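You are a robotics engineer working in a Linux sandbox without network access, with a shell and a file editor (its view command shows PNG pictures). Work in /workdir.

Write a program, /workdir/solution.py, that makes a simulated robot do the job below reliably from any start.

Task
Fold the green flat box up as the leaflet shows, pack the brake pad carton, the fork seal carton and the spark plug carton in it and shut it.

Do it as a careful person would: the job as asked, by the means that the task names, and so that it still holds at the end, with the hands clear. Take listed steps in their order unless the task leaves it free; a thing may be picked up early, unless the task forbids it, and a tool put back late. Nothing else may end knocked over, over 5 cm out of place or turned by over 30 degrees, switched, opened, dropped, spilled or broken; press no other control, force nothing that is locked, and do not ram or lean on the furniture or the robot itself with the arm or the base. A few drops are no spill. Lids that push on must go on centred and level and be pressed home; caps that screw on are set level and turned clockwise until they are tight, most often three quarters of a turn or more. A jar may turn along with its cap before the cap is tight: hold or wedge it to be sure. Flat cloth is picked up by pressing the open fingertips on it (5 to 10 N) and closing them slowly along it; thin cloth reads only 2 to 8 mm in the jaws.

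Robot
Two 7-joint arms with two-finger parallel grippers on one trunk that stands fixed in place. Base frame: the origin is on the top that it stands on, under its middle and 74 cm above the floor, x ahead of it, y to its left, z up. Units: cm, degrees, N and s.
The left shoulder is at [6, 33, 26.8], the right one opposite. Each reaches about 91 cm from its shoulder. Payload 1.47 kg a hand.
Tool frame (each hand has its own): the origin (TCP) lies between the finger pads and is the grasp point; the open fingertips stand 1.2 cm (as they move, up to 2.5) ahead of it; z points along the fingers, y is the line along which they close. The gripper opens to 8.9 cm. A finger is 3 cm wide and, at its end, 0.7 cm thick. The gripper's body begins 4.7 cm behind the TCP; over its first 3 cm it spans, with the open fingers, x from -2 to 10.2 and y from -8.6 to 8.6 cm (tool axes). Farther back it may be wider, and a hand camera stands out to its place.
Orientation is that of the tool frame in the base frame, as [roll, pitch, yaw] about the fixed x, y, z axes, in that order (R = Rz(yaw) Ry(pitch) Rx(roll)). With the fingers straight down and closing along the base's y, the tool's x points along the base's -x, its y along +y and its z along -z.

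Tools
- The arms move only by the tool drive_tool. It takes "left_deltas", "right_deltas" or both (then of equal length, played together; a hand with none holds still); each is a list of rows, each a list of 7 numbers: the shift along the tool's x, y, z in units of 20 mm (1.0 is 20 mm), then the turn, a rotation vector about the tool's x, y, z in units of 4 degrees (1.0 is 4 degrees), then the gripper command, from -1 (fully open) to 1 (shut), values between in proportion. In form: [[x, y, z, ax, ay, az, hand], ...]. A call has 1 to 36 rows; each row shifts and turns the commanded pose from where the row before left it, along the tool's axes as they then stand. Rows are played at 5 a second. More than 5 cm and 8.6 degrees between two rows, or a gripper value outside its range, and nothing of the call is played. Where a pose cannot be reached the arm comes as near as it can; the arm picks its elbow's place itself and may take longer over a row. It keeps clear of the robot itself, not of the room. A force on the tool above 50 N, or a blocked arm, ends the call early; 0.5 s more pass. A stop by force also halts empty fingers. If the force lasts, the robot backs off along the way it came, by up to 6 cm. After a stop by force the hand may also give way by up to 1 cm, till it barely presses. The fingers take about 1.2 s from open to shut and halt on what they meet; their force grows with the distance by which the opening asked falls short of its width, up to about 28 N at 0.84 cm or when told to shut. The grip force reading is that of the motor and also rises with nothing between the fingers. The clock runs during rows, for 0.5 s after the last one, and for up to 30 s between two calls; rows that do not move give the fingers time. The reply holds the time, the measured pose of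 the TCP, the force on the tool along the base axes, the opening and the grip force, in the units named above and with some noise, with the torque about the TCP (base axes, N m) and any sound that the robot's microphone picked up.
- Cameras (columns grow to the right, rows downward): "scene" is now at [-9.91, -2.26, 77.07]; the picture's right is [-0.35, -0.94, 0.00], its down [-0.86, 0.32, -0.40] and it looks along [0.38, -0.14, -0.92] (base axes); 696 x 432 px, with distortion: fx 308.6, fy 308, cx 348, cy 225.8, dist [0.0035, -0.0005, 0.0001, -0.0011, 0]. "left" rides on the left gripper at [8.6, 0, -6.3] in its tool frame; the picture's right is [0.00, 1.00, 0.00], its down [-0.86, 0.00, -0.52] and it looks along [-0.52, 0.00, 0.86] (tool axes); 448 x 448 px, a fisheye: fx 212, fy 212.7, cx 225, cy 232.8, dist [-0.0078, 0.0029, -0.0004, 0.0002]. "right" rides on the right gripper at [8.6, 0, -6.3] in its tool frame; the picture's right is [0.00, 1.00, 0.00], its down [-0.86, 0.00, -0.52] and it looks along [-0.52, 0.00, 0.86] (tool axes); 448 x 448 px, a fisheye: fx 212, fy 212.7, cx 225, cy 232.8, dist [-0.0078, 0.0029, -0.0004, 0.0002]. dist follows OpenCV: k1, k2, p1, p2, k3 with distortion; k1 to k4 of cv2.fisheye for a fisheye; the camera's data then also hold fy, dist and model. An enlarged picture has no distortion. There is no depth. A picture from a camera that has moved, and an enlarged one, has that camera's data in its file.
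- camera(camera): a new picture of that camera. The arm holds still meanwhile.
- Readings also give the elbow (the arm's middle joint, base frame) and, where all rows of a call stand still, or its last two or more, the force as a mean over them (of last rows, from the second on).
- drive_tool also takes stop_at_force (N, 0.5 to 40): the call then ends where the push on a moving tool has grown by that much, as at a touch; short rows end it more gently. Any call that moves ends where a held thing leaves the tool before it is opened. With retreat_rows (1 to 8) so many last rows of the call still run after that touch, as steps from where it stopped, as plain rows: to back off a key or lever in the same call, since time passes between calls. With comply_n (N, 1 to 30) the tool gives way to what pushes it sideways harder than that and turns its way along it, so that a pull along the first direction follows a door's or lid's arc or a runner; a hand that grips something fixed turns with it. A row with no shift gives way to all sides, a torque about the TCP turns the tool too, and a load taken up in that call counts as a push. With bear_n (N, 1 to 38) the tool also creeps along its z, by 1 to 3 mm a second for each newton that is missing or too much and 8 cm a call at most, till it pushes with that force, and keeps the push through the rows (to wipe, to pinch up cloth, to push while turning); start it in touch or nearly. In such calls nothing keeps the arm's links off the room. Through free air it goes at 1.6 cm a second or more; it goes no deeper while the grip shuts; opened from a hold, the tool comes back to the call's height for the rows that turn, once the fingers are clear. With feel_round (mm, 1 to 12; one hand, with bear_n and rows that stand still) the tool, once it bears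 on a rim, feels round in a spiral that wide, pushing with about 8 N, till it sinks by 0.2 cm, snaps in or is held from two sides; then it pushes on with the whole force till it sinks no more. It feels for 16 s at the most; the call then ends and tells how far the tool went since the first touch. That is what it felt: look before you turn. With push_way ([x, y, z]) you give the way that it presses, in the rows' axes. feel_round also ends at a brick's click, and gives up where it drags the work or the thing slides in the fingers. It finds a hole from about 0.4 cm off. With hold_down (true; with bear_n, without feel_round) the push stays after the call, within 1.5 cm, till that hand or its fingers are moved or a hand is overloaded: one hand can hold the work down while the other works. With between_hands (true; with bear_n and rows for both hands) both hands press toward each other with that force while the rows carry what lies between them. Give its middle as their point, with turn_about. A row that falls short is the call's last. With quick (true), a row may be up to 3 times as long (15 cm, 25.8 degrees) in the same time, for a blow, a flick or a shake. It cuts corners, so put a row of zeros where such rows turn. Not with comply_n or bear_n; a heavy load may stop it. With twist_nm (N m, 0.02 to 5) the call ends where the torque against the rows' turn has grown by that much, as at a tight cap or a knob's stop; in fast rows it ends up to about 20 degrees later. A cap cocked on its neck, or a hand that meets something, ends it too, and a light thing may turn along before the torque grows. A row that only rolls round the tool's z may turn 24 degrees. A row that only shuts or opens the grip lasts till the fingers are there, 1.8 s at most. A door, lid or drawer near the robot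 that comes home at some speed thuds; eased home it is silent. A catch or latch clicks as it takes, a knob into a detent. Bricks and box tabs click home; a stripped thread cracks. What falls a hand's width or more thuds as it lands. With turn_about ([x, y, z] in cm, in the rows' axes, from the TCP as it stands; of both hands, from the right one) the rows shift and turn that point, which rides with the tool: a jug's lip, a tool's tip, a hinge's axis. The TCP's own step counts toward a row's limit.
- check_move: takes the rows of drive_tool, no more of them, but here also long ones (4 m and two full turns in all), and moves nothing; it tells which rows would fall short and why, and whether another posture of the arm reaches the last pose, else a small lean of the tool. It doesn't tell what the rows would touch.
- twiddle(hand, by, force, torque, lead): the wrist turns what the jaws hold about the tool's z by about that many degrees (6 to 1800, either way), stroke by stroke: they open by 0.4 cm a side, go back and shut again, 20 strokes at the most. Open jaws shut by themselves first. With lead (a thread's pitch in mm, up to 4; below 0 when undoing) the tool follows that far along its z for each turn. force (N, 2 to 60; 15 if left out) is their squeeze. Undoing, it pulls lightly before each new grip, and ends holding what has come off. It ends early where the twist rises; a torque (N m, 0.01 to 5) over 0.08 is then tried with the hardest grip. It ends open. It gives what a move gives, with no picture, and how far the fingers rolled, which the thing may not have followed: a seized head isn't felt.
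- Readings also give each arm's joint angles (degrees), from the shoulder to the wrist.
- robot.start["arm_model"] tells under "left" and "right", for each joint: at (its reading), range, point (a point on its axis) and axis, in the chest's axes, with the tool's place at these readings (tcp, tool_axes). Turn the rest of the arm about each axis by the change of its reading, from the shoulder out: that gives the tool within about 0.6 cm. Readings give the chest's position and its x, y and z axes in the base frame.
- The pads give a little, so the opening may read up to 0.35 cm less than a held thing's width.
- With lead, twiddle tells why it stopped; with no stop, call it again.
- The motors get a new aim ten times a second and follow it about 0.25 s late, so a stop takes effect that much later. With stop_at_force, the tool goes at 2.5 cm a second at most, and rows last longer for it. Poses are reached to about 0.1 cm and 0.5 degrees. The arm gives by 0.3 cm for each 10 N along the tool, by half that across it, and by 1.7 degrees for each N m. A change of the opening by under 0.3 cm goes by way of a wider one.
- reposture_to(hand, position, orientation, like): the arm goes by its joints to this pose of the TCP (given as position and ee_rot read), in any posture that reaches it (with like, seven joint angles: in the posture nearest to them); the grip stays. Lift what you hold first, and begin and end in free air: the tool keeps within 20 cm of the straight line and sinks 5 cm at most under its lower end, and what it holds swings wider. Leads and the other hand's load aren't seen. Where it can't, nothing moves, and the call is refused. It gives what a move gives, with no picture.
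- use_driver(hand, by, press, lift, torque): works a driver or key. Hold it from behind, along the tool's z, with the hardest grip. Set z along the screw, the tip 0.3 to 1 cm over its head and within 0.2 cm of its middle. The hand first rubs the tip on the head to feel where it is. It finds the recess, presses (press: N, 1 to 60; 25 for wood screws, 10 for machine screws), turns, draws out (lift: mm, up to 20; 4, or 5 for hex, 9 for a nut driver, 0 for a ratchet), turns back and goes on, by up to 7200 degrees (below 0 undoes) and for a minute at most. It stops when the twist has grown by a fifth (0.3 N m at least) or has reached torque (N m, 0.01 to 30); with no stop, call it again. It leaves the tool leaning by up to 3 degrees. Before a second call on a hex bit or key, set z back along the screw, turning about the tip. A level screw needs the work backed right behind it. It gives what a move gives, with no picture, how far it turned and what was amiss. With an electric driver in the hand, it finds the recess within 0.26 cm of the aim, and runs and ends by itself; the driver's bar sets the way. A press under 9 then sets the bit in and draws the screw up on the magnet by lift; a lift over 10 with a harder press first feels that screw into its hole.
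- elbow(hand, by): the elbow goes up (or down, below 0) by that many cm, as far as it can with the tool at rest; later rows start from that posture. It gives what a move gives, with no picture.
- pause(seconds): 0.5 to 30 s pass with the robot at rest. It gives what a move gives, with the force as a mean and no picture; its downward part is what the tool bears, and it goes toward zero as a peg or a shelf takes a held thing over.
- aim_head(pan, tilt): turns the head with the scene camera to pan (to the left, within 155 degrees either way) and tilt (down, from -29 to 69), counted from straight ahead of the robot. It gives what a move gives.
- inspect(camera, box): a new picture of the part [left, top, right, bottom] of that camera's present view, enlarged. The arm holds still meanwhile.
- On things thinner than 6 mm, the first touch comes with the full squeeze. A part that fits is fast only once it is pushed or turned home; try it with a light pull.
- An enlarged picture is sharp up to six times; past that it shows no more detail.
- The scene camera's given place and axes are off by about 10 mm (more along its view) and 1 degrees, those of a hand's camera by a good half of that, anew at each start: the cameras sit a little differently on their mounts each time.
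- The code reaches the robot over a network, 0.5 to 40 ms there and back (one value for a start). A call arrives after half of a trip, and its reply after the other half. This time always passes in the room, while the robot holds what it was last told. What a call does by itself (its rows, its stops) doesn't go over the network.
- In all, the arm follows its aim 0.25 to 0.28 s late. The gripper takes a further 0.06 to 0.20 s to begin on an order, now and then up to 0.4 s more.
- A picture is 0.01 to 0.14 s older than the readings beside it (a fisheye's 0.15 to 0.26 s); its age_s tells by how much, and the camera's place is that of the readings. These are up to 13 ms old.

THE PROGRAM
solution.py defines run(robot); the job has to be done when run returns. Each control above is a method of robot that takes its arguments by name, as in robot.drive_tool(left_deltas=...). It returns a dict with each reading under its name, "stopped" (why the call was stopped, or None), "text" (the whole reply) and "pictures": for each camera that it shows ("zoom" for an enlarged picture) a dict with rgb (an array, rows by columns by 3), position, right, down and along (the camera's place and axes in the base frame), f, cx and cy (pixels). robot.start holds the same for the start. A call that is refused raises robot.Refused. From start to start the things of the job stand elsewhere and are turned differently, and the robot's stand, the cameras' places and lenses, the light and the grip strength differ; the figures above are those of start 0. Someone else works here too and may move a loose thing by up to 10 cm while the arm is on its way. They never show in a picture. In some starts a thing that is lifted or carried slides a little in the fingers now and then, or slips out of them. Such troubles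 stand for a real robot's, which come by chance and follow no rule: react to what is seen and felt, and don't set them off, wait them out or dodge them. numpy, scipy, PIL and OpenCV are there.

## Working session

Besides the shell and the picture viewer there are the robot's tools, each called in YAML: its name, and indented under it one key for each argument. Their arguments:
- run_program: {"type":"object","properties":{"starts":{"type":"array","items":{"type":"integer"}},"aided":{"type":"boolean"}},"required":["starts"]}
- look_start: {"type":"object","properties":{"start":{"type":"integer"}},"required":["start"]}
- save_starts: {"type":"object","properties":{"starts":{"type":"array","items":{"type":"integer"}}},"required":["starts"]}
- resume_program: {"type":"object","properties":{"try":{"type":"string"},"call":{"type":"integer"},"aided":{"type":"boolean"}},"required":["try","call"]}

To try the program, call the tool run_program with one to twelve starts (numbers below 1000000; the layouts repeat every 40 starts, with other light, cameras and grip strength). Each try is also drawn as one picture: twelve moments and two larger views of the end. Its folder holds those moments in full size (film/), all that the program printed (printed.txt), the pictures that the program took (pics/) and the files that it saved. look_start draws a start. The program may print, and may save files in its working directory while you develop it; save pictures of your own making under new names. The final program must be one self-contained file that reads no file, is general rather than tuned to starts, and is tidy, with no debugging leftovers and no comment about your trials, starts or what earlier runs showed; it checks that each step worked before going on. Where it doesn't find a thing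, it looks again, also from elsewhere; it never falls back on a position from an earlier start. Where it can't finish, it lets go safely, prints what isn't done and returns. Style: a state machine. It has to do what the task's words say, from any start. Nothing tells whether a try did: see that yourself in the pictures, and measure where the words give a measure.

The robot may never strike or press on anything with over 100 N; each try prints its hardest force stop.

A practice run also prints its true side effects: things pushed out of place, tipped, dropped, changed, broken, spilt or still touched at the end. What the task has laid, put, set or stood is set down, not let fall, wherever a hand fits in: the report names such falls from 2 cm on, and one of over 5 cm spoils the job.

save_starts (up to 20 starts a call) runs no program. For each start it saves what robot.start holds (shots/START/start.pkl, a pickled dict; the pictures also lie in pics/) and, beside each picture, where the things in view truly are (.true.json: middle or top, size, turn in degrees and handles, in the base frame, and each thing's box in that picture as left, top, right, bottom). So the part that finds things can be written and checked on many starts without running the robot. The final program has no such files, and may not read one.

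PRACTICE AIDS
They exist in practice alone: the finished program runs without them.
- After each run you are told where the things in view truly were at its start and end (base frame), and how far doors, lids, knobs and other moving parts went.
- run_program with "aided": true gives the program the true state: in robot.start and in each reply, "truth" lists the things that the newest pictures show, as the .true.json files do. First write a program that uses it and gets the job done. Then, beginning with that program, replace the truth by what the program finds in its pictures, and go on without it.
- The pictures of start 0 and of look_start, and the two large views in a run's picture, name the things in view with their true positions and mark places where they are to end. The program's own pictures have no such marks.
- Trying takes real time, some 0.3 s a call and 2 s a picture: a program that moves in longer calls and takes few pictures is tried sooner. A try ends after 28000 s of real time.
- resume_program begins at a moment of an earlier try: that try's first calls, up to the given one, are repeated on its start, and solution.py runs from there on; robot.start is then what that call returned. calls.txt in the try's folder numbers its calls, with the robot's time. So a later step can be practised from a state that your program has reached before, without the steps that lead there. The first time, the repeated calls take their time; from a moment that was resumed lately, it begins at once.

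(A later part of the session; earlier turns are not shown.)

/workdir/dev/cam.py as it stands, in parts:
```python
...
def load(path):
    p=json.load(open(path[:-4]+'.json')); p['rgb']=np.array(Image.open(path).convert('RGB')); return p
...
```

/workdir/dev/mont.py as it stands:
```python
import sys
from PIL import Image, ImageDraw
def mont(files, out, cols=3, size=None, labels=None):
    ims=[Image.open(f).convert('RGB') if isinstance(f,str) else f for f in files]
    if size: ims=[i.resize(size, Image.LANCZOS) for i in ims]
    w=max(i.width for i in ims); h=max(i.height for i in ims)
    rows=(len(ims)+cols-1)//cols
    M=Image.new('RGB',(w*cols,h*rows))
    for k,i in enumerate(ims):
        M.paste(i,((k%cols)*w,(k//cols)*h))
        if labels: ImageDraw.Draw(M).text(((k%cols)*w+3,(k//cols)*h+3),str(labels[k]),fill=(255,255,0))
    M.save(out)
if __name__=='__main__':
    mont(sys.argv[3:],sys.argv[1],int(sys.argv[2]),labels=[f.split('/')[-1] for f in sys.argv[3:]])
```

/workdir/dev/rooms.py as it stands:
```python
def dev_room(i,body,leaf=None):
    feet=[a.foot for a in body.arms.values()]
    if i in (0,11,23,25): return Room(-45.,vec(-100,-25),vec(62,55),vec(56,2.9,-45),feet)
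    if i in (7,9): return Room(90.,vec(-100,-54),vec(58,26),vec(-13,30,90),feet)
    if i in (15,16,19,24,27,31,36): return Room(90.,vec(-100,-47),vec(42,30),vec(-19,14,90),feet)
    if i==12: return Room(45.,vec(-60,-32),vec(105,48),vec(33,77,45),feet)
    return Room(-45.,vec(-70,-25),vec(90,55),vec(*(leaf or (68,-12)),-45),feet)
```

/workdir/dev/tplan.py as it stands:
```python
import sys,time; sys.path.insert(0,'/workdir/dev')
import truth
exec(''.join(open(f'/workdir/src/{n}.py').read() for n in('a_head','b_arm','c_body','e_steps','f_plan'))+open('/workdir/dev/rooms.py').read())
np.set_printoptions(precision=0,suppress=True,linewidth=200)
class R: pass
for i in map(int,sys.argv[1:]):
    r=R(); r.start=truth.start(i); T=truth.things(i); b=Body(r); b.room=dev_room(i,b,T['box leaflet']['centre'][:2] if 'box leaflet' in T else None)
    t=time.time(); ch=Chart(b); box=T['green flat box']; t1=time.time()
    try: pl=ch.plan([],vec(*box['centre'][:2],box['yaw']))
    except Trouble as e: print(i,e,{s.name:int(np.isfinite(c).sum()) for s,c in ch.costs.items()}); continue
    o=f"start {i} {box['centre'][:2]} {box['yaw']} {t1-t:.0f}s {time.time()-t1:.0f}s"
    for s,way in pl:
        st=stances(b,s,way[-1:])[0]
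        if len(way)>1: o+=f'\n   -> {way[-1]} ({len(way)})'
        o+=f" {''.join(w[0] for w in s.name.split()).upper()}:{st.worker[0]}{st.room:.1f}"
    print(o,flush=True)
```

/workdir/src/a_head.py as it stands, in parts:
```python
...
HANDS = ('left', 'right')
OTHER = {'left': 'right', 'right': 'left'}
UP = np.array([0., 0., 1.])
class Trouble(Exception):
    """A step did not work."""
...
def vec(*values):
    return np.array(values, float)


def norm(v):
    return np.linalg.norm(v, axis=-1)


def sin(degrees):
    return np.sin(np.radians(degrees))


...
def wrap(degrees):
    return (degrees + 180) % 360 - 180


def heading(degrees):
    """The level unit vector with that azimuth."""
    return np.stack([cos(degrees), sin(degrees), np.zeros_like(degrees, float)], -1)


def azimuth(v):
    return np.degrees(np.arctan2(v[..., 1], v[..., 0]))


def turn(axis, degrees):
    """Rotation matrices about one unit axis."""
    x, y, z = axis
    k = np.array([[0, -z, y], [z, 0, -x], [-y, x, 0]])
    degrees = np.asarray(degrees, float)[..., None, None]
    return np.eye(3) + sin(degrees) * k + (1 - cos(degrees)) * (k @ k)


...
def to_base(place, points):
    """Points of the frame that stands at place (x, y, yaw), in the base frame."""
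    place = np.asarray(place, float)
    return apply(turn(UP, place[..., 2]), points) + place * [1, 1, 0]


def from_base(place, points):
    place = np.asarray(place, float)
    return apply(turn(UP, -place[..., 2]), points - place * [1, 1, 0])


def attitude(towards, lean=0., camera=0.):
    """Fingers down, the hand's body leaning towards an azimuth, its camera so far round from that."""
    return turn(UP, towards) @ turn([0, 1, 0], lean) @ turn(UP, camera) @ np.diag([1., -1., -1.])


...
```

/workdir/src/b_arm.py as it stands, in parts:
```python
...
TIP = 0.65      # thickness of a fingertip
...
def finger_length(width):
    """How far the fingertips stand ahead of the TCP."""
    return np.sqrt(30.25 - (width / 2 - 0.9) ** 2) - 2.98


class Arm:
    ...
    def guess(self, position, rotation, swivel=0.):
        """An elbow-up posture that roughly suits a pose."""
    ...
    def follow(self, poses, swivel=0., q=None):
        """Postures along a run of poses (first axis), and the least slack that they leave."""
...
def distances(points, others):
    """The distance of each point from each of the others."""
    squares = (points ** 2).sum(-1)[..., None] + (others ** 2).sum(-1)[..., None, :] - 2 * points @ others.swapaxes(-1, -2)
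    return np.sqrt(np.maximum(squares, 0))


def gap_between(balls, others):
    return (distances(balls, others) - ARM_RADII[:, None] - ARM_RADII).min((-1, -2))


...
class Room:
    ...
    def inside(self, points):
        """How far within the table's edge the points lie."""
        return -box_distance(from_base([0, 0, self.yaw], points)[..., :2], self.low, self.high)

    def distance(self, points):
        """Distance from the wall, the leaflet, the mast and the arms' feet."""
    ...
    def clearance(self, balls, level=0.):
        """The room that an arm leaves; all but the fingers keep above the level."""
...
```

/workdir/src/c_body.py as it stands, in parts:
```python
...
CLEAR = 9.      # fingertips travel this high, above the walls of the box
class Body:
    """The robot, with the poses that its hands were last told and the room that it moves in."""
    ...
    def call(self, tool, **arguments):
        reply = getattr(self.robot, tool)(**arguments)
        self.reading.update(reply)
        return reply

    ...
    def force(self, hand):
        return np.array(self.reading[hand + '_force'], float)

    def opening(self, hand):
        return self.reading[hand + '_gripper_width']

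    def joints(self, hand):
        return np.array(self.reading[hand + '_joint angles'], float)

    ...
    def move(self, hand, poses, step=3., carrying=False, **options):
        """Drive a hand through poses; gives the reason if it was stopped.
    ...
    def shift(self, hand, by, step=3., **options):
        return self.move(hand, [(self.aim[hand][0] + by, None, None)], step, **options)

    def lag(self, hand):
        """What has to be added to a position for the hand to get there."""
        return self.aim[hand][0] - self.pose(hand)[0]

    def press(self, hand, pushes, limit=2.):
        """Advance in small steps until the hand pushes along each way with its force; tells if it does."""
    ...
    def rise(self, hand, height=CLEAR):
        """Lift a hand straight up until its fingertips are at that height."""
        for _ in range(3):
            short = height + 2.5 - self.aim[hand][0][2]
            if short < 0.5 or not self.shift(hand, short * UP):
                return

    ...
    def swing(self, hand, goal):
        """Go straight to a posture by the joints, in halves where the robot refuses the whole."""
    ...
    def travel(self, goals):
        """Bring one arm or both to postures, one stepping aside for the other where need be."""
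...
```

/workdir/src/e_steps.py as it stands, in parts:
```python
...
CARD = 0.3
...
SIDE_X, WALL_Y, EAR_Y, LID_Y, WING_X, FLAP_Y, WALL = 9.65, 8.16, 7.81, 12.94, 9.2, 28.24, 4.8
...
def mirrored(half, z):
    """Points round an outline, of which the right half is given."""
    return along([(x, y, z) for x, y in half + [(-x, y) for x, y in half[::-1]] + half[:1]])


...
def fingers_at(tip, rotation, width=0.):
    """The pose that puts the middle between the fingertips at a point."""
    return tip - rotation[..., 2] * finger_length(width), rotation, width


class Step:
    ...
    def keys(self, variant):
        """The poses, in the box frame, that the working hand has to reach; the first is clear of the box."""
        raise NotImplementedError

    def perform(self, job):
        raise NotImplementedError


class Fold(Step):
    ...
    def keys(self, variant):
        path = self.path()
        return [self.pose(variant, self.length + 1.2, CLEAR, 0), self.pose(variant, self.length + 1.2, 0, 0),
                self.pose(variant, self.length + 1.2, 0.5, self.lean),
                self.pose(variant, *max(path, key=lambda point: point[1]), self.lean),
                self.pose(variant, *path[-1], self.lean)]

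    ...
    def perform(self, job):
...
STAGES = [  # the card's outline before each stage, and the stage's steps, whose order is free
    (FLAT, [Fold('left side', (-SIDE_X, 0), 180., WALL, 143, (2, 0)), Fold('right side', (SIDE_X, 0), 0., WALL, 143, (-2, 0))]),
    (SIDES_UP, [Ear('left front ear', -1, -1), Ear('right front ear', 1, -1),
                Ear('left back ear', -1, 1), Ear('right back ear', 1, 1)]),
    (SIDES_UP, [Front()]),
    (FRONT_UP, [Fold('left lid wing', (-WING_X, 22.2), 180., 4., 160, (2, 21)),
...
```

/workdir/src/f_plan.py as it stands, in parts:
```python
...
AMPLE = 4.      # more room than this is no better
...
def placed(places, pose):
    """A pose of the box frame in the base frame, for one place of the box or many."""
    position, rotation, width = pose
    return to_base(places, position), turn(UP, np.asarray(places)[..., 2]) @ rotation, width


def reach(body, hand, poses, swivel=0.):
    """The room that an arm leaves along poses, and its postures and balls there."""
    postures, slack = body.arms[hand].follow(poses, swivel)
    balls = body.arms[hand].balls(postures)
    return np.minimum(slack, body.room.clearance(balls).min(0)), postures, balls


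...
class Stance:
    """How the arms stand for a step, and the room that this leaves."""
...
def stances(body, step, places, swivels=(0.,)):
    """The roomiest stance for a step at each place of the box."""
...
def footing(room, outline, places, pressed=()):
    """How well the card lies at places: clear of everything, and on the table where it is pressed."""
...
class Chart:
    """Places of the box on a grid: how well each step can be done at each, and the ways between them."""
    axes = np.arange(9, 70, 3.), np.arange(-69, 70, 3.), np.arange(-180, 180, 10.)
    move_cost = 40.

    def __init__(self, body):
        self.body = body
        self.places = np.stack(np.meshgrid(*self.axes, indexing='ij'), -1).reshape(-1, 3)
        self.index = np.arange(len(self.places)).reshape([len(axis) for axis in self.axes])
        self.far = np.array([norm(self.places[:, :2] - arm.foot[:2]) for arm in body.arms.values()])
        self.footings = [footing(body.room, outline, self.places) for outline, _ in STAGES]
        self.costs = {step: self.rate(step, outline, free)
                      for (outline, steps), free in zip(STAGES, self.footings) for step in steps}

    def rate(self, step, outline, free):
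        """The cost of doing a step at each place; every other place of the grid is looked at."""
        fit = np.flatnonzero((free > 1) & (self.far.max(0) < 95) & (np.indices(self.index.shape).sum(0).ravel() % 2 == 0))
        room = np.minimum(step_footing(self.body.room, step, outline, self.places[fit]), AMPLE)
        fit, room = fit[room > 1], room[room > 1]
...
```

```bash
cd /workdir; python - <<'E'
s=open('src/f_plan.py').read()
s=s.replace('''    axes = np.arange(9, 70, 3.), np.arange(-69, 70, 3.), np.arange(-180, 180, 10.)
    move_cost = 40.

    def __init__(self, body):
        self.body = body
        self.places = np.stack(np.meshgrid(*self.axes, indexing='ij'), -1).reshape(-1, 3)
        self.index = np.arange(len(self.places)).reshape([len(axis) for axis in self.axes])
''','''    move_cost = 40.

    def __init__(self, body, yaw):
        self.body = body
        axes = np.arange(9, 70, 3.), np.arange(-69, 70, 3.), yaw + np.arange(-180, 180, 10.)
        self.places = np.stack(np.meshgrid(*axes, indexing='ij'), -1).reshape(-1, 3)
        self.index = np.arange(len(self.places)).reshape([len(axis) for axis in axes])
''')
s+='''def stepped(corners):
    """Places, close together, along straight moves between places."""
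    way = [corners[0]]
    for corner in corners[1:]:
        change = np.r_[corner[:2] - way[-1][:2], wrap(corner[2] - way[-1][2])]
        count = int(max(norm(change[:2]) / 1.5, abs(change[2]) / 4)) + 1
        way += list(way[-1] + np.outer(np.arange(1, count + 1) / count, change))
    return np.array(way)


def straightened(room, outline, corners):
    """A way through places that leaves out the corners that it can."""
    kept, i = [corners[0]], 0
    while i < len(corners) - 1:
        for j in range(len(corners) - 1, i, -1):
            least = min(footing(room, outline, np.array(corners[i:j + 1])).min(), 3)
            if footing(room, outline, stepped([corners[i], corners[j]])).min() > least - 0.3:
                break
        kept.append(corners[j])
        i = j
    return stepped(kept)


'''
open('src/f_plan.py','w').write(s)
s=open('dev/tplan.py').read()
s=s.replace("t=time.time(); ch=Chart(b); box=T['green flat box'];","t=time.time(); box=T['green flat box']; ch=Chart(b,box['yaw']);")
open('dev/tplan.py','w').write(s)
E
cat > src/g_job.py <<'E'
# ---------------------------------------------------------------- the job

@dataclass(eq=False)
class Carton:
    name: str
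    size: tuple             # length, width and height
    berth: tuple            # where it goes on the box's floor, lengthwise along X
    place: np.ndarray = None
    packed: bool = False

    def outline(self):
        length, width, _ = self.size
        return to_base(self.place, mirrored([(length / 2, -width / 2), (length / 2, width / 2)], 0))


class Job:
    """A state machine: each state is a method that gives the next one."""

    def __init__(self, robot):
        self.body = Body(robot)
        self.cartons = [Carton('brake pad carton', (7.8, 5., 2.2), (-4.1, 2.6)),
                        Carton('fork seal carton', (5., 5., 2.), (4.1, 2.6)),
                        Carton('spark plug carton', (8.8, 2.5, 2.3), (0, -3.7))]
        self.place = self.chart = self.agenda = self.stance = self.held = None
        self.slack, self.done, self.setbacks = np.zeros(3), [], 0

    def run(self):
        state = self.survey
        while state:
            try:
                state = state()
            except (Trouble, self.body.robot.Refused) as trouble:
                print(f'{state.__name__}: {trouble}')
                state = self.recover if state not in (self.recover, self.finish) else None

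    # ------------------------------------------------------------ states

    def plan(self):
        if sum(len(steps) for _, steps in STAGES) == len(self.done):
            return self.finish
        self.agenda = self.chart.plan(self.done, self.place)
        step, way = self.agenda[0]
        if len(way) == 1 and self.choose(step).room > 0.5:
            return self.clear_way if self.in_the_way() else self.fold
        return self.clear_way if self.in_the_way() else self.slide

    def clear_way(self):
        """Set a carton aside that lies where the card is going to be."""
        self.let_go()
        carton = self.in_the_way()[0]
        self.transfer(carton, self.parking(carton), 0.)
        return self.plan

    def slide(self):
        """Slide the card to where the next step is done: under shut fingers while flat, later by a side."""
        self.let_go()
        step, corners = self.agenda[0]
        body = self.body
        if not self.done:
            corners = np.c_[corners[:, :2], np.full(len(corners), self.place[2])]
        outline = next(outline for outline, steps in STAGES if step in steps)
        hand, grip, posture, count = self.best_grip(straightened(body.room, outline, [self.place, *corners]))
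        body.travel({hand: posture})
        self.look([hand])
        way = straightened(body.room, outline, [self.place, *corners])[:count]
        poses = [placed(place, grip) for place in way]
        if self.done:
            body.move(hand, [(poses[0][0] + UP * 6, poses[0][1], 3.5), (*poses[0][:2], 3.5), poses[0]])
            body.move(hand, poses, 2)
            body.move(hand, [(None, None, 3.5)])
        else:
            self.bear_on(hand, poses[0], 18)
            for leg in np.array_split(np.diff(way, axis=0), len(way) // 8 + 1):
                body.shift(hand, leg.sum(0) * [1, 1, 0], 1.2)
                body.press(hand, [(-UP, 18)])
        body.rise(hand)
        self.place = way[-1]
        self.look([hand])
        return self.plan

    def fold(self):
        """Do the next step of the leaflet."""
        step = self.agenda[0][0]
        if step.hold is None:
            return self.pack
        if not self.stay_for(step):
            self.let_go()
            self.stance = stance = self.choose(step)
            holder = OTHER[stance.worker]
            self.body.travel({holder: stance.hold_posture, stance.worker: stance.posture})
            planned = self.place
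            self.look(HANDS)
            if norm(self.place[:2] - planned[:2]) > 2 or abs(wrap(self.place[2] - planned[2])) > 5:
                return self.plan
            self.bear_on(holder, fingers_at(to_base(self.place, step.hold), stance.hold), step.weight)
            self.held = holder, step.hold
        self.slack = np.zeros(3)
        step.perform(self)
        self.check(step)
        self.done.append(step)
        return self.plan

    def pack(self):
        self.let_go()
        for carton in self.cartons:
            if not carton.packed:
                spot = to_base(self.place, vec(*carton.berth, 0))
                self.transfer(carton, [vec(*spot[:2], self.place[2])], CARD)
                carton.packed = True
        self.done.append(self.agenda[0][0])
        return self.plan

    def recover(self):
        self.let_go()
        self.setbacks += 1
        if self.setbacks > 0:
            return self.finish
        return self.plan

    def finish(self):
        self.let_go()
        for _, steps in STAGES:
            for step in steps:
                if step not in self.done:
                    print('not done:', step.name)
        return None

    # ------------------------------------------------------------ hands on the card

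    def choose(self, step):
        return stances(self.body, step, self.place[None], (0., 25., -25.))[0]

    def stay_for(self, step):
        """Bring the working hand to the next step while the other keeps its hold, if there is room for that."""
        if not self.held or norm(self.held[1] - step.hold) > 5.1:
            return False
        body, holder = self.body, self.held[0]
        worker, best = OTHER[holder], Stance()
        for variant, swivel in itertools.product(step.variants, (0., 25., -25.)):
            room, postures, balls = reach(body, worker, [placed(self.place, pose) for pose in step.keys(variant)], swivel)
            room = min(room, gap_between(balls, body.arms[holder].balls(body.joints(holder))).min() + 1.5)
            if room > best.room:
                best = Stance(room, worker, variant, postures[0])
        route = best.room > 2 and body.route(worker, best.posture, body.joints(holder))
        if not route:
            return False
        for posture in route:
            body.swing(worker, posture)
        self.stance = best
        return body.press(holder, [(-UP, step.weight)])

    def bear_on(self, hand, pose, force):
        """Set shut fingers on the card and press it on the table, without pushing it aside."""
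        position, rotation, _ = pose
        position = position + UP * (np.abs(rotation[2, :2]) @ [1.5, TIP])
        self.body.move(hand, [(position + UP * CLEAR, rotation, 0.), (position + UP * 0.6, None, None)])
        self.body.shift(hand, self.body.lag(hand) - UP, 0.5)
        if not self.body.press(hand, [(-UP, force), (heading(0.), 0), (heading(90.), 0)]) and self.body.force(hand)[2] < force / 2:
            raise Trouble('the card is not where it was seen')

    def let_go(self):
        for hand in sorted(HANDS, key=lambda hand: bool(self.held) and hand == self.held[0]):
            self.body.rise(hand)
        self.held = None

    def approach(self, poses):
        """Bring the working hand through free air, and note by how much it falls short there."""
        self.work(poses, 3)
        self.slack = self.body.lag(self.stance.worker)

    def work(self, poses, step=1.):
        """Move the working hand through poses of the box frame."""
        poses = [placed(self.place, pose) for pose in poses]
        stopped = self.body.move(self.stance.worker, [(position + self.slack, *rest) for position, *rest in poses], step)
        if stopped:
            raise Trouble(stopped)

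    def tip(self):
        """The middle between the working hand's fingertips, in the box frame."""
        position, rotation = self.body.pose(self.stance.worker)
        return from_base(self.place, position + rotation[:, 2] * finger_length(self.body.opening(self.stance.worker)))

    def best_grip(self, way):
        """The hand, grip and posture that take the card farthest along a way, and how far that is."""
        best = (0, 0), None
        for hand, arm in self.body.arms.items():
            if self.done:
                sides = [np.sign(step.crease[0]) for step in self.done[:2]]
                grips = [fingers_at(vec(side * (SIDE_X + 0.2), y, 2.6), attitude(towards, lean, 180))
                         for side in sides for y in (3, -3) for towards in (90, -90) for lean in (0, 25)]
            else:
                inward = azimuth(arm.foot - way[0] * [1, 1, 0]) - way[0][2]
                grips = [fingers_at(vec(0, 6, CARD), attitude(inward, lean, camera))
                         for lean in (0, 25) for camera in (180, 90, -90)]
            for grip, spin in itertools.product(grips, (0, 360, -360)):
                poses = [placed(way[0], (grip[0] + UP * CLEAR, *grip[1:]))] + [placed(place, grip) for place in way[::2]]
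                start = arm.guess(*poses[0][:2]) + spin * np.eye(7)[6]
                if abs(start[6]) > 340:
                    continue
                rooms, first = [], None
                for pose in poses:
                    (start,), slack = arm.follow([pose], q=start)
                    first = start if first is None else first
                    rooms.append(min(slack, self.body.room.clearance(arm.balls(start))))
                    if rooms[-1] < 0.5:
                        break
                count = len(way) if rooms[-1] >= 0.5 else 2 * len(rooms) - 5
                merit = count, min(min(rooms), AMPLE) - abs(first[6] - self.body.joints(hand)[6]) / 200
                if count > 1 and merit > best[0]:
                    best = merit, (hand, grip, first, count + 4 * (count == len(way)))
        if best[1] is None:
            raise Trouble('no arm can slide the box on')
        return best[1]

    # ------------------------------------------------------------ cartons

    def swept(self):
        """Points of the table that the card, or the fingers beside it, are going to pass over."""
        points, place = [], self.place
        for step, corners in self.agenda:
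            outline = next(outline for outline, steps in STAGES if step in steps)
            way = straightened(self.body.room, outline, [place, *corners])
            points.append(to_base(way[::2, None], np.r_[outline, outline * 0.6, outline * 0.2]).reshape(-1, 3))
            points.append(to_base(way[-1], np.array([outline[0], *step.grounded])))
            place = corners[-1]
        return np.concatenate(points)[:, :2]

    def in_the_way(self):
        swept = self.swept()
        return [carton for carton in self.cartons if not carton.packed and distances(carton.outline()[:, :2], swept).min() < 3]

    def parking(self, carton):
        """Free places for a carton, from which it can be packed later; the best come first."""
        body = self.body
        step, corners = next(entry for entry in self.agenda if entry[0].hold is None)
        packer = stances(body, step, corners[-1:])[0].worker
        spots = np.stack(np.meshgrid(np.arange(-30, 70, 3.), np.arange(-80, 80, 3.), [0.]), -1).reshape(-1, 3)
        others = np.array([other.place[:2] for other in self.cartons if other is not carton])
        far = norm(spots - body.arms[packer].foot)
        room = np.min([body.room.inside(spots) - 6, body.room.distance(spots + UP) - 10, far - 24, 64 - far,
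                       distances(spots[:, :2], self.swept()).min(1) - 9, distances(spots[:, :2], others).min(1) - 13], 0)
        order = np.argsort(norm(spots[:, :2] - carton.place[:2]) - 8 * np.minimum(room, 3))
        return [vec(*spots[i, :2], yaw) for i in order if room[i] > -2 for yaw in (carton.place[2], carton.place[2] + 90)][:120]

    def grasps(self, carton, place, level):
        """Poses that hold a carton across its width."""
        length, width, _ = carton.size
        sides = (0, 180) if length - width > 1 else (0, 90, 180, 270)
        return [placed(place, fingers_at(vec(0, 0, level + 0.45 + 1.5 * sin(lean)), attitude(side, lean, 180), width))
                for lean in (0, 20) for side in sides]

    def carriage(self, carton, goals, level):
        """The hand and the grasp that take a carton to the first of the goals that can be reached."""
        def room(hand, pose):
            free, postures, _ = reach(self.body, hand, [(pose[0] + UP * (CLEAR + 3), pose[1]), pose])
            return min(free, AMPLE), postures[0]
        others = np.concatenate([other.outline() for other in self.cartons if other is not carton])[:, :2]
        picks = []
        for hand in HANDS:
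            for i, pose in enumerate(self.grasps(carton, carton.place, 0)):
                fingers = pose[0] + np.outer([-1, 1], pose[1][:, 1]) * (pose[2] / 2 + 2)
                free, posture = room(hand, pose)
                free = min(free, 2 * distances(fingers[:, :2], others).min() - 2) - abs(pose[1][2, 0]) * 3
                picks.append((free, hand, i, posture))
        for least in (2, 0, -2):
            for goal in goals:
                for free, hand, i, posture in sorted(picks, key=lambda pick: -pick[0]):
                    if free < least:
                        break
                    for flip in (0, 180):
                        free, arrival = room(hand, self.grasps(carton, goal + [0, 0, flip], level)[i])
                        if free >= least:
                            return hand, i, posture, goal + [0, 0, flip], arrival
        raise Trouble(f'no arm can take the {carton.name} where it has to go')

    def transfer(self, carton, goals, level):
        """Pick a carton up and set it down at one of the goals."""
        body, width = self.body, carton.size[1]
        hand, i, posture, goal, arrival = self.carriage(carton, goals, level)
        body.travel({hand: posture})
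        self.look_at(carton, hand)
        position, rotation, _ = self.grasps(carton, carton.place, 0)[i]
        body.move(hand, [(position + UP * 6, rotation, width + 2.5), (position + UP, None, None), (position, None, width + 1.5)])
        body.move(hand, [(None, None, 0.)], carrying=True)
        if abs(body.opening(hand) - width) > 0.7:
            raise Trouble(f'the {carton.name} is not in the fingers')
        body.rise(hand, CLEAR + 3)
        self.log_weight(hand)
        body.travel({hand: arrival})
        position, rotation, _ = self.grasps(carton, goal, level)[i]
        body.move(hand, [(position + UP * 8, rotation, None), (position + UP, None, None)], carrying=True)
        body.shift(hand, body.lag(hand) - 1.1 * UP, 0.5, carrying=True)
        body.move(hand, [(None, None, width + 0.8), (None, None, None)])
        body.rise(hand)
        carton.place = goal


E
cat > dev/devjob.py <<'E'
import pickle
np.set_printoptions(precision=2, suppress=True, linewidth=220)
ALL=[s for _,ss in STAGES for s in ss]
def short(n): return ''.join(w[0] for w in n.split()).upper()
class Dev(Job):
    START=0; DONE=[]; PLAN=None; STOP=None; LEAF=None
    def __init__(s,robot):
        super().__init__(robot); s.T={}; s.note(robot.start); call=s.body.call; s.shots=[]
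        def c(tool,**k):
            r=call(tool,**k); s.note(r)
            if r.get('stopped'): print('   STOP',r['stopped'][:110])
            if r.get('sound'): print('   SOUND',r['sound'])
            if r.get('pictures'):
                pickle.dump(dict(pictures=r['pictures'],truth=dict(s.T),now=r.get('truth'),reading={k:v for k,v in s.body.reading.items() if k not in('pictures','truth')},done=[x.name for x in s.done]),open(f'shot{len(s.shots):03d}.pkl','wb')); s.shots.append(0)
            return r
        s.body.call=c
    def note(s,r):
        for t in r.get('truth') or []: s.T[t['name']]=t
    def at(s,n): t=s.T[n]; return vec(*t['centre'][:2],t['yaw'])
    def survey(s):
        s.done=[x for n in s.DONE for x in ALL if short(x.name)==n]
        s.body.room=dev_room(s.START,s.body,s.LEAF)
        if s.done or 'green flat box' not in s.T:
            for h in ('scene','left','right'): s.body.call('camera',camera=h)
        s.place=s.at('green flat box')
        for c in s.cartons:
            c.place=s.at(c.name) if c.name in s.T else vec(*s.CARTONS[c.name])
            c.packed='C' in s.DONE
        if s.PLAN:
            class Fixed:
                def plan(_,done,place):
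                    out=[]
                    for n,way in s.PLAN:
                        x=next(x for x in ALL if short(x.name)==n)
                        if x in done: continue
                        way=np.array(way,float)
                        if not out and norm(way[-1,:2]-place[:2])<2.5 and abs(wrap(way[-1,2]-place[2]))<6: way=way[-1:]
                        out.append((x,way))
                    return out
            s.chart=Fixed()
        else: s.chart=Chart(s.body,s.place[2])
        return s.plan
    def plan(s):
        if s.done and short(s.done[-1].name)==s.STOP: return None
        n=super().plan(); print(f"t{s.body.reading['clock']:.0f} ==",n.__name__,s.agenda[0][0].name if s.agenda else '',s.place); return n
    def look(s,hands):
        for h in hands: s.body.call('camera',camera=h)
        p=s.at('green flat box'); s.place=vec(*p[:2],s.place[2]+wrap(p[2]-s.place[2]))
    def look_at(s,c,h):
        s.body.call('camera',camera=h); p=s.at(c.name); c.place=vec(*p[:2],c.place[2]+wrap(p[2]-c.place[2]))
    def check(s,step): pass
    def log_weight(s,h): s.body.call('pause',seconds=1.5); print('   weight',s.body.force(h))
    def angles(s):
        b=s.T['green flat box']
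        return f"{b['centre']} {b['yaw']:.0f} t{b['tilt']} "+' '.join(f"{short(n[15:])}={t['now']:.0f}" for n,t in sorted(s.T.items()) if 'now' in t and abs(t['now'])>0.9)
    def log(s,tag):
        h=s.stance.worker; R=turn(UP,-s.place[2])
        print(f"  {tag:8s} t{s.body.reading['clock']:.0f} {h[0]} tip{s.tip()} F{(R@s.body.force(h)).round(1)} H{(R@s.body.force(OTHER[h])).round(0)} w{s.body.opening(h)} |",s.angles())
E
cat > dev/mk.sh <<'E'
#!/bin/bash
cd /workdir; cat src/a_head.py src/b_arm.py src/c_body.py src/e_steps.py src/f_plan.py src/g_job.py dev/rooms.py dev/devjob.py dev/$1.py > solution.py; python -m py_compile solution.py
E
cat >> dev/tplan.py <<'E'
    open(f'/tmp/plan{i}.py','w').write('PLAN='+repr([(''.join(w[0] for w in s.name.split()).upper(),way.tolist()) for s,way in pl])+'\n')
E
export OMP_NUM_THREADS=1 OPENBLAS_NUM_THREADS=1; python dev/tplan.py 8 > /tmp/a.txt & python dev/tplan.py 31 > /tmp/b.txt; wait; cat /tmp/a.txt /tmp/b.txt
```

```text
start 8 [45.3, -57.2] -42.0 161s 1s
   -> [ 36. -42. -42.] (6) RS:r3.1
   -> [ 36. -42. -82.] (5) LS:l3.7 RFE:r4.3 RBE:r3.3
   -> [  36.  -24. -142.] (13) LFE:l3.8 LBE:r3.7 FW:r2.3 LLW:r4.3 RLW:r5.3 LF:r4.1 C:l4.8 L:r2.2
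start 31 [30.4, 18.9] 92.0 124s 2s
   -> [39. 15. 92.] (4) RS:l3.7
   -> [ 27.   9. 192.] (21) LS:r3.7 LFE:l3.8 RBE:r3.4
   -> [ 33.  -6. 162.] (9) RFE:l4.3 LBE:r3.6 FW:l1.5 LLW:r4.1
   -> [ 33.  15. 192.] (11) RLW:l3.3 LF:r4.7 C:r7.7 L:r2.2
```

```bash
cd /workdir; cp /tmp/plan8.py /tmp/plan31.py dev/; (cat dev/plan8.py; cat <<'E'
def run(robot):
    Dev.START=8; Dev.LEAF=(75.3,-17.6); Dev.PLAN=PLAN; Dev.STOP='LBE'
    Dev(robot).run()
E
) > dev/r1.py; dev/mk.sh r1
```

```text
(no output)
```

run_program:
  starts: [8]
  aided: true

```text
start 8: the program ran to its end; ended at 32 s after 16 calls; force stops 0; side effects: none; picture: runs/036_start8/film.png
truly, at the start (base frame, cm): green flat box middle [45.3, -57.2, 0.2], turned -42.0 degrees; brake pad carton middle [38.1, -23.2, 1.1], turned 88.0 degrees; green flat box inside top [45.4, -57.1, 0.3], turned -42.0 degrees; fork seal carton middle [49.4, -25.4, 1.0], turned -25.0 degrees; spark plug carton middle [31.3, -40.5, 1.2], turned 74.0 degrees; green flat box inner wall middle [34.6, -69.1, 0.2], turned to 0.0 degrees (shut 90.0, open 0.0); green flat box left front ear middle [29.2, -57.1, 0.2], turned to -0.0 degrees (shut 90.0, open 0.0); green flat box wall top middle [36.4, -67.1, 0.2], turned to -0.0 degrees (shut 90.0, open 0.0); green flat box front wall middle [38.2, -65.1, 0.2], turned to -0.0 degrees (shut 90.0, open 0.0); box leaflet middle [75.3, -17.6, 13.3], turned -45.0 degrees; green flat box left lid wing middle [51.1, -34.3, 0.2], turned to 0.0 degrees (shut 90.0, open 0.0); green flat box left side middle [36.3, -49.1, 0.2], turned to 0.0 degrees (shut 90.0, open 0.0); green flat box right front ear middle [47.0, -73.3, 0.2], turned to -0.0 degrees (shut 90.0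, open 0.0); green flat box left back ear middle [43.4, -41.3, 0.2], turned to 0.0 degrees (shut 90.0, open 0.0); green flat box lid flap middle [65.6, -34.8, 0.2], turned to 0.0 degrees (shut 90.0, open 0.0)
truly, at the end (base frame, cm): green flat box middle [45.3, -57.2, 0.2], turned -42.0 degrees; brake pad carton middle [44.9, 4.2, 1.1], turned 88.0 degrees; green flat box inside top [45.4, -57.1, 0.3], turned -42.0 degrees; fork seal carton middle [56.6, -23.1, 1.0], turned -31.0 degrees; spark plug carton middle [31.3, -40.5, 1.2], turned 74.0 degrees; green flat box left lid wing middle [51.1, -34.3, 0.2], turned to 0.0 degrees (shut 90.0, open 0.0); green flat box left back ear middle [43.4, -41.3, 0.2], turned to 0.0 degrees (shut 90.0, open 0.0); green flat box lid flap middle [65.6, -34.8, 0.2], turned to 0.0 degrees (shut 90.0, open 0.0); green flat box lid middle [59.1, -41.9, 0.2], turned to 0.0 degrees (shut 90.0, open 0.0); box leaflet middle [75.3, -17.6, 13.3], turned -45.0 degrees; green flat box back wall middle [52.4, -49.4, 0.2], turned to -0.0 degrees (shut 90.0, open 0.0); green flat box left side middle [36.3, -49.1, 0.2], turned to 0.0 degrees (shut 90.0, open 0.0); green flat box right lid wing middle [67.5, -49.1, 0.2], turned to 0.0 degrees (shut 90.0, open 0.0); green flat box right back ear middle [61.3, -57.5, 0.2], turned to 0.0 degrees (shut 90.0, open 0.0); green flat box left front ear middle [29.2, -57.1, 0.2], turned to -0.0 degrees (shut 90.0, open 0.0); green flat box right side middle [54.3, -65.3, 0.2], turned to 0.0 degrees (shut 90.0, open 0.0)
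truly, parts that move: green flat box inner wall turns from 90 (shut) to 0 (open) degrees: 0 at the start, 0 to 0 on the way, 0 at the end; green flat box left front ear turns from 90 (shut) to 0 (open) degrees: -0 at the start, -0 to -0 on the way, -0 at the end; green flat box wall top turns from 90 (shut) to 0 (open) degrees: -0 at the start, -0 to -0 on the way, -0 at the end; green flat box front wall turns from 90 (shut) to 0 (open) degrees: -0 at the start, -0 to -0 on the way, -0 at the end; green flat box left lid wing turns from 90 (shut) to 0 (open) degrees: 0 at the start, 0 to 0 on the way, 0 at the end; green flat box left side turns from 90 (shut) to 0 (open) degrees: 0 at the start, 0 to 0 on the way, 0 at the end; green flat box right front ear turns from 90 (shut) to 0 (open) degrees: -0 at the start, -0 to -0 on the way, -0 at the end; green flat box left back ear turns from 90 (shut) to 0 (open) degrees: 0 at the start, 0 to 0 on the way, 0 at the end
t0 == clear_way right side [ 45.3 -57.2 -42. ]
   weight [ 0.5  1.  -1.2]
t19 == clear_way right side [ 45.3 -57.2 -42. ]
clear_way: the fork seal carton is not in the fingers
not done: left side
not done: right side
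not done: left front ear
not done: right front ear
not done: left back ear
not done: right back ear
not done: front wall
not done: left lid wing
not done: right lid wing
not done: lid flap
not done: cartons
not done: lid
```

```bash
cd /workdir; ls runs/036_start8 runs/036_start8/pics; cat runs/036_start8/calls.txt | tr '\n' ';'; python - <<'E'
import pickle,glob
for f in sorted(glob.glob('runs/036_start8/**/shot*.pkl',recursive=True)):
    d=pickle.load(open(f,'rb')); print(f,d['reading']['clock'],d['reading']['right_position'],[(t['name'],t['centre']) for t in d['now'] if 'carton' in t['name']])
E
```

```text
runs/036_start8:
calls.txt
film
film.png
pics
printed.txt
shot000.pkl
shot001.pkl
solution.py

runs/036_start8/pics:
000_left.json
000_left.png
000_right.json
000_right.png
000_scene.json
000_scene.png
002_left.json
002_left.png
017_right.json
017_right.png
1 3.8 s reposture_to;2 3.8 s camera;3 5.9 s drive_tool;4 8.2 s drive_tool;5 9.7 s drive_tool;6 11.8 s pause;7 13.4 s reposture_to;8 15.0 s drive_tool;9 16.2 s drive_tool;10 18.1 s drive_tool;11 19.3 s drive_tool;12 26.0 s reposture_to;13 26.0 s camera;14 28.1 s drive_tool;15 30.8 s drive_tool;16 32.1 s drive_tool;runs/036_start8/shot000.pkl 3.8 [18.64, -71.0, 27.97] [('brake pad carton', [38.1, -23.2, 1.1]), ('fork seal carton', [49.4, -25.4, 1.0]), ('spark plug carton', [31.3, -40.5, 1.2])]
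runs/036_start8/shot001.pkl 26.0 [49.44, -25.36, 14.75] [('brake pad carton', [44.9, 4.2, 1.1]), ('fork seal carton', [49.4, -25.4, 1.0]), ('spark plug carton', [31.3, -40.5, 1.2])]
```

```bash
cd /workdir; ls runs/036_start8/film | tr '\n' ' '; python dev/mont.py view/m.png 2 runs/036_start8/film/08* runs/036_start8/film/09* runs/036_start8/film/10* runs/036_start8/pics/017_right.png
```

```text
00_0s.png 01_6s.png 02_6s.png 03_12s.png 04_12s.png 05_18s.png 06_18s.png 07_26s.png 08_26s.png 09_32s.png 10_32s.png 11_32s.png 
```

View /workdir/view/m.png

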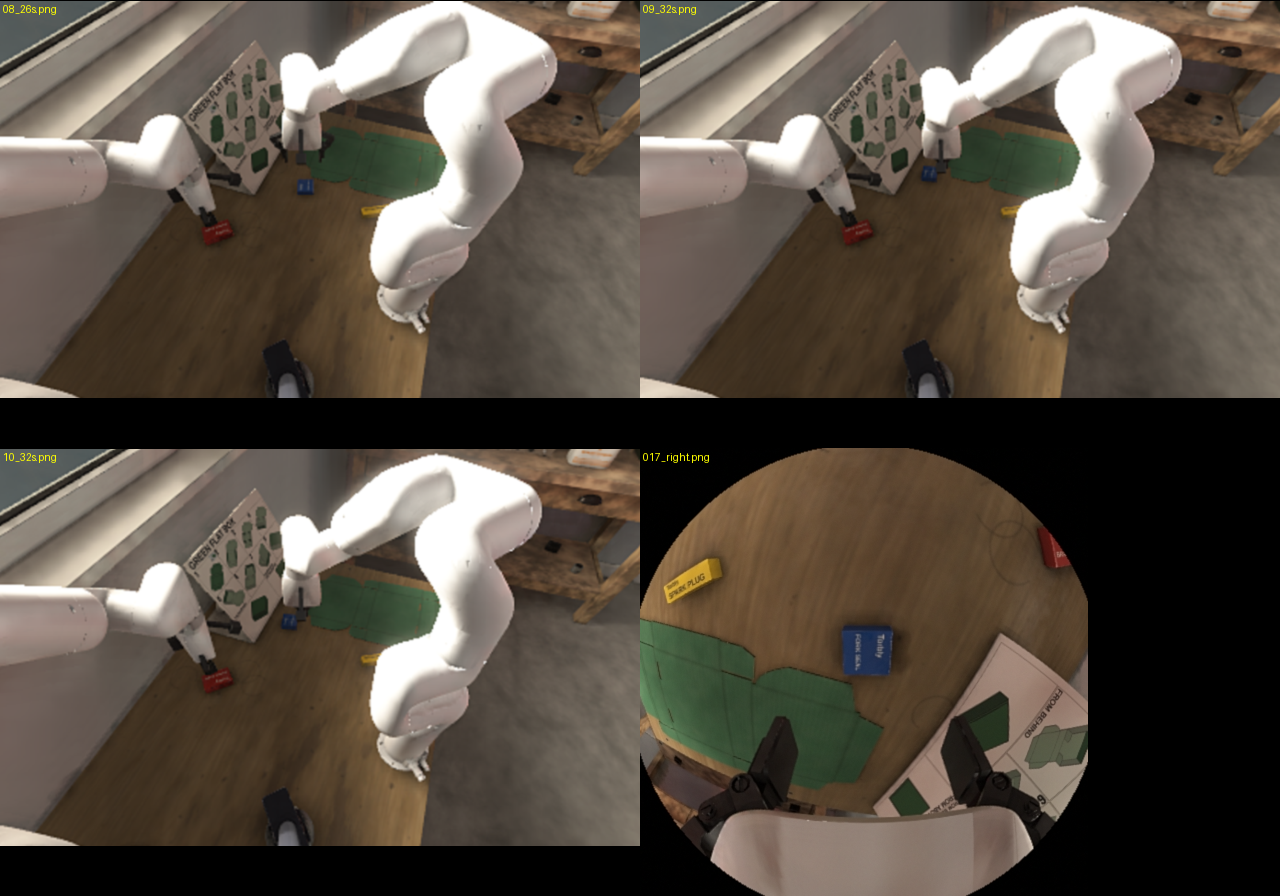

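```bash
cd /workdir; python - <<'E'
s=open('src/g_job.py').read()
a=s.index("    def transfer(self");
s=s[:a]+'''    def transfer(self, carton, goals, level):
        """Pick a carton up and set it down at one of the goals; tells whether it was still where it had been seen."""
        body, width = self.body, carton.size[1]
        hand, i, posture, goal, arrival = self.carriage(carton, goals, level)
        body.travel({hand: posture})
        for height, allowed in ((3.5, 3), (0.6, 1.5)):
            known = carton.place
            self.look_at(carton, hand)
            if norm(carton.place[:2] - known[:2]) > allowed or abs(carton.place[2] - known[2]) > 20:
                return False
            position, rotation, _ = self.grasps(carton, carton.place, 0)[i]
            body.move(hand, [(position + UP * 3.5, rotation, width + 2.8), (position + UP * height, None, None)])
        body.move(hand, [(position + body.lag(hand), None, width + 1.4), (None, None, 0.)], carrying=True)
        if abs(body.opening(hand) - width) > 0.7:
            raise Trouble(f'the {carton.name} is not in the fingers')
        body.rise(hand, CLEAR + 3)
        self.log_weight(hand)
        body.travel({hand: arrival})
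        position, rotation, _ = self.grasps(carton, goal, level)[i]
        body.move(hand, [(position + UP * 8, rotation, None), (position + UP, None, None)], carrying=True)
        body.shift(hand, body.lag(hand) - 1.1 * UP, 0.5, carrying=True)
        body.move(hand, [(None, None, width + 0.8), (None, None, None)])
        body.rise(hand)
        carton.place = goal
        return True


'''
s=s.replace('''            if not carton.packed:
                spot = to_base(self.place, vec(*carton.berth, 0))
                self.transfer(carton, [vec(*spot[:2], self.place[2])], CARD)
                carton.packed = True
''','''            if not carton.packed:
                spot = to_base(self.place, vec(*carton.berth, 0))
                carton.packed = self.transfer(carton, [vec(*spot[:2], self.place[2])], CARD)
                return self.pack
''')
s=s.replace("if self.setbacks > 0:","if self.setbacks > self.patience:").replace('''gives the next one."""
''','''gives the next one."""
    patience = 8
''')
open('src/g_job.py','w').write(s)
s=open('dev/devjob.py').read()
s=s.replace("START=0;","patience=0; START=0;")
open('dev/devjob.py','w').write(s)
E
dev/mk.sh r1
```

```text
(no output)
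```

run_program:
  starts: [8]
  aided: true

```text
start 8: the program ran to its end; ended at 58 s after 36 calls; force stops 0; side effects: order plug is still touched; picture: runs/037_start8/film.png
truly, at the start (base frame, cm): green flat box middle [45.3, -57.2, 0.2], turned -42.0 degrees; brake pad carton middle [38.1, -23.2, 1.1], turned 88.0 degrees; green flat box inside top [45.4, -57.1, 0.3], turned -42.0 degrees; fork seal carton middle [49.4, -25.4, 1.0], turned -25.0 degrees; spark plug carton middle [31.3, -40.5, 1.2], turned 74.0 degrees; green flat box inner wall middle [34.6, -69.1, 0.2], turned to 0.0 degrees (shut 90.0, open 0.0); green flat box left front ear middle [29.2, -57.1, 0.2], turned to -0.0 degrees (shut 90.0, open 0.0); green flat box wall top middle [36.4, -67.1, 0.2], turned to -0.0 degrees (shut 90.0, open 0.0); green flat box front wall middle [38.2, -65.1, 0.2], turned to -0.0 degrees (shut 90.0, open 0.0); box leaflet middle [75.3, -17.6, 13.3], turned -45.0 degrees; green flat box left lid wing middle [51.1, -34.3, 0.2], turned to 0.0 degrees (shut 90.0, open 0.0); green flat box left side middle [36.3, -49.1, 0.2], turned to 0.0 degrees (shut 90.0, open 0.0); green flat box right front ear middle [47.0, -73.3, 0.2], turned to -0.0 degrees (shut 90.0, open 0.0); green flat box left back ear middle [43.4, -41.3, 0.2], turned to 0.0 degrees (shut 90.0, open 0.0); green flat box lid flap middle [65.6, -34.8, 0.2], turned to 0.0 degrees (shut 90.0, open 0.0)
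truly, at the end (base frame, cm): green flat box middle [45.3, -57.2, 0.2], turned -42.0 degrees; brake pad carton middle [45.2, 3.7, 1.1], turned 88.0 degrees; green flat box inside top [45.4, -57.1, 0.3], turned -42.0 degrees; fork seal carton middle [27.0, 7.1, 1.0], turned -25.0 degrees; spark plug carton middle [34.3, -40.4, 34.6], turned 107.0 degrees; green flat box left side middle [36.3, -49.1, 0.2], turned to 0.0 degrees (shut 90.0, open 0.0); green flat box left back ear middle [43.4, -41.3, 0.2], turned to 0.0 degrees (shut 90.0, open 0.0); green flat box left front ear middle [29.2, -57.1, 0.2], turned to -0.0 degrees (shut 90.0, open 0.0); green flat box left lid wing middle [51.1, -34.3, 0.2], turned to 0.0 degrees (shut 90.0, open 0.0); green flat box back wall middle [52.4, -49.4, 0.2], turned to -0.0 degrees (shut 90.0, open 0.0); green flat box lid middle [59.1, -41.9, 0.2], turned to 0.0 degrees (shut 90.0, open 0.0); green flat box front wall middle [38.2, -65.1, 0.2], turned to -0.0 degrees (shut 90.0, open 0.0)
truly, parts that move: green flat box inner wall turns from 90 (shut) to 0 (open) degrees: 0 at the start, 0 to 0 on the way, 0 at the end; green flat box left front ear turns from 90 (shut) to 0 (open) degrees: -0 at the start, -0 to -0 on the way, -0 at the end; green flat box wall top turns from 90 (shut) to 0 (open) degrees: -0 at the start, -0 to -0 on the way, -0 at the end; green flat box front wall turns from 90 (shut) to 0 (open) degrees: -0 at the start, -0 to -0 on the way, -0 at the end; green flat box left lid wing turns from 90 (shut) to 0 (open) degrees: 0 at the start, 0 to 0 on the way, 0 at the end; green flat box left side turns from 90 (shut) to 0 (open) degrees: 0 at the start, 0 to 0 on the way, 0 at the end; green flat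 box right front ear turns from 90 (shut) to 0 (open) degrees: -0 at the start, -0 to -0 on the way, -0 at the end; green flat box left back ear turns from 90 (shut) to 0 (open) degrees: 0 at the start, 0 to 0 on the way, 0 at the end
t0 == clear_way right side [ 45.3 -57.2 -42. ]
   weight [ 0.4 -0.1 -1. ]
t20 == clear_way right side [ 45.3 -57.2 -42. ]
   weight [-0.3 -0.7  0.2]
t44 == clear_way right side [ 45.3 -57.2 -42. ]
   weight [-0.6  0.3  0.1]
clear_way: the arms find no free way
not done: left side
not done: right side
not done: left front ear
not done: right front ear
not done: left back ear
not done: right back ear
not done: front wall
not done: left lid wing
not done: right lid wing
not done: lid flap
not done: cartons
not done: lid
```

```bash
cd /workdir; cat runs/037*/printed.txt | cut -c1-170 | head -70
```

```text
t0 == clear_way right side [ 45.3 -57.2 -42. ]
   weight [ 0.4 -0.1 -1. ]
t20 == clear_way right side [ 45.3 -57.2 -42. ]
   weight [-0.3 -0.7  0.2]
t44 == clear_way right side [ 45.3 -57.2 -42. ]
   weight [-0.6  0.3  0.1]
clear_way: the arms find no free way
not done: left side
not done: right side
not done: left front ear
not done: right front ear
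not done: left back ear
not done: right back ear
not done: front wall
not done: left lid wing
not done: right lid wing
not done: lid flap
not done: cartons
not done: lid
```

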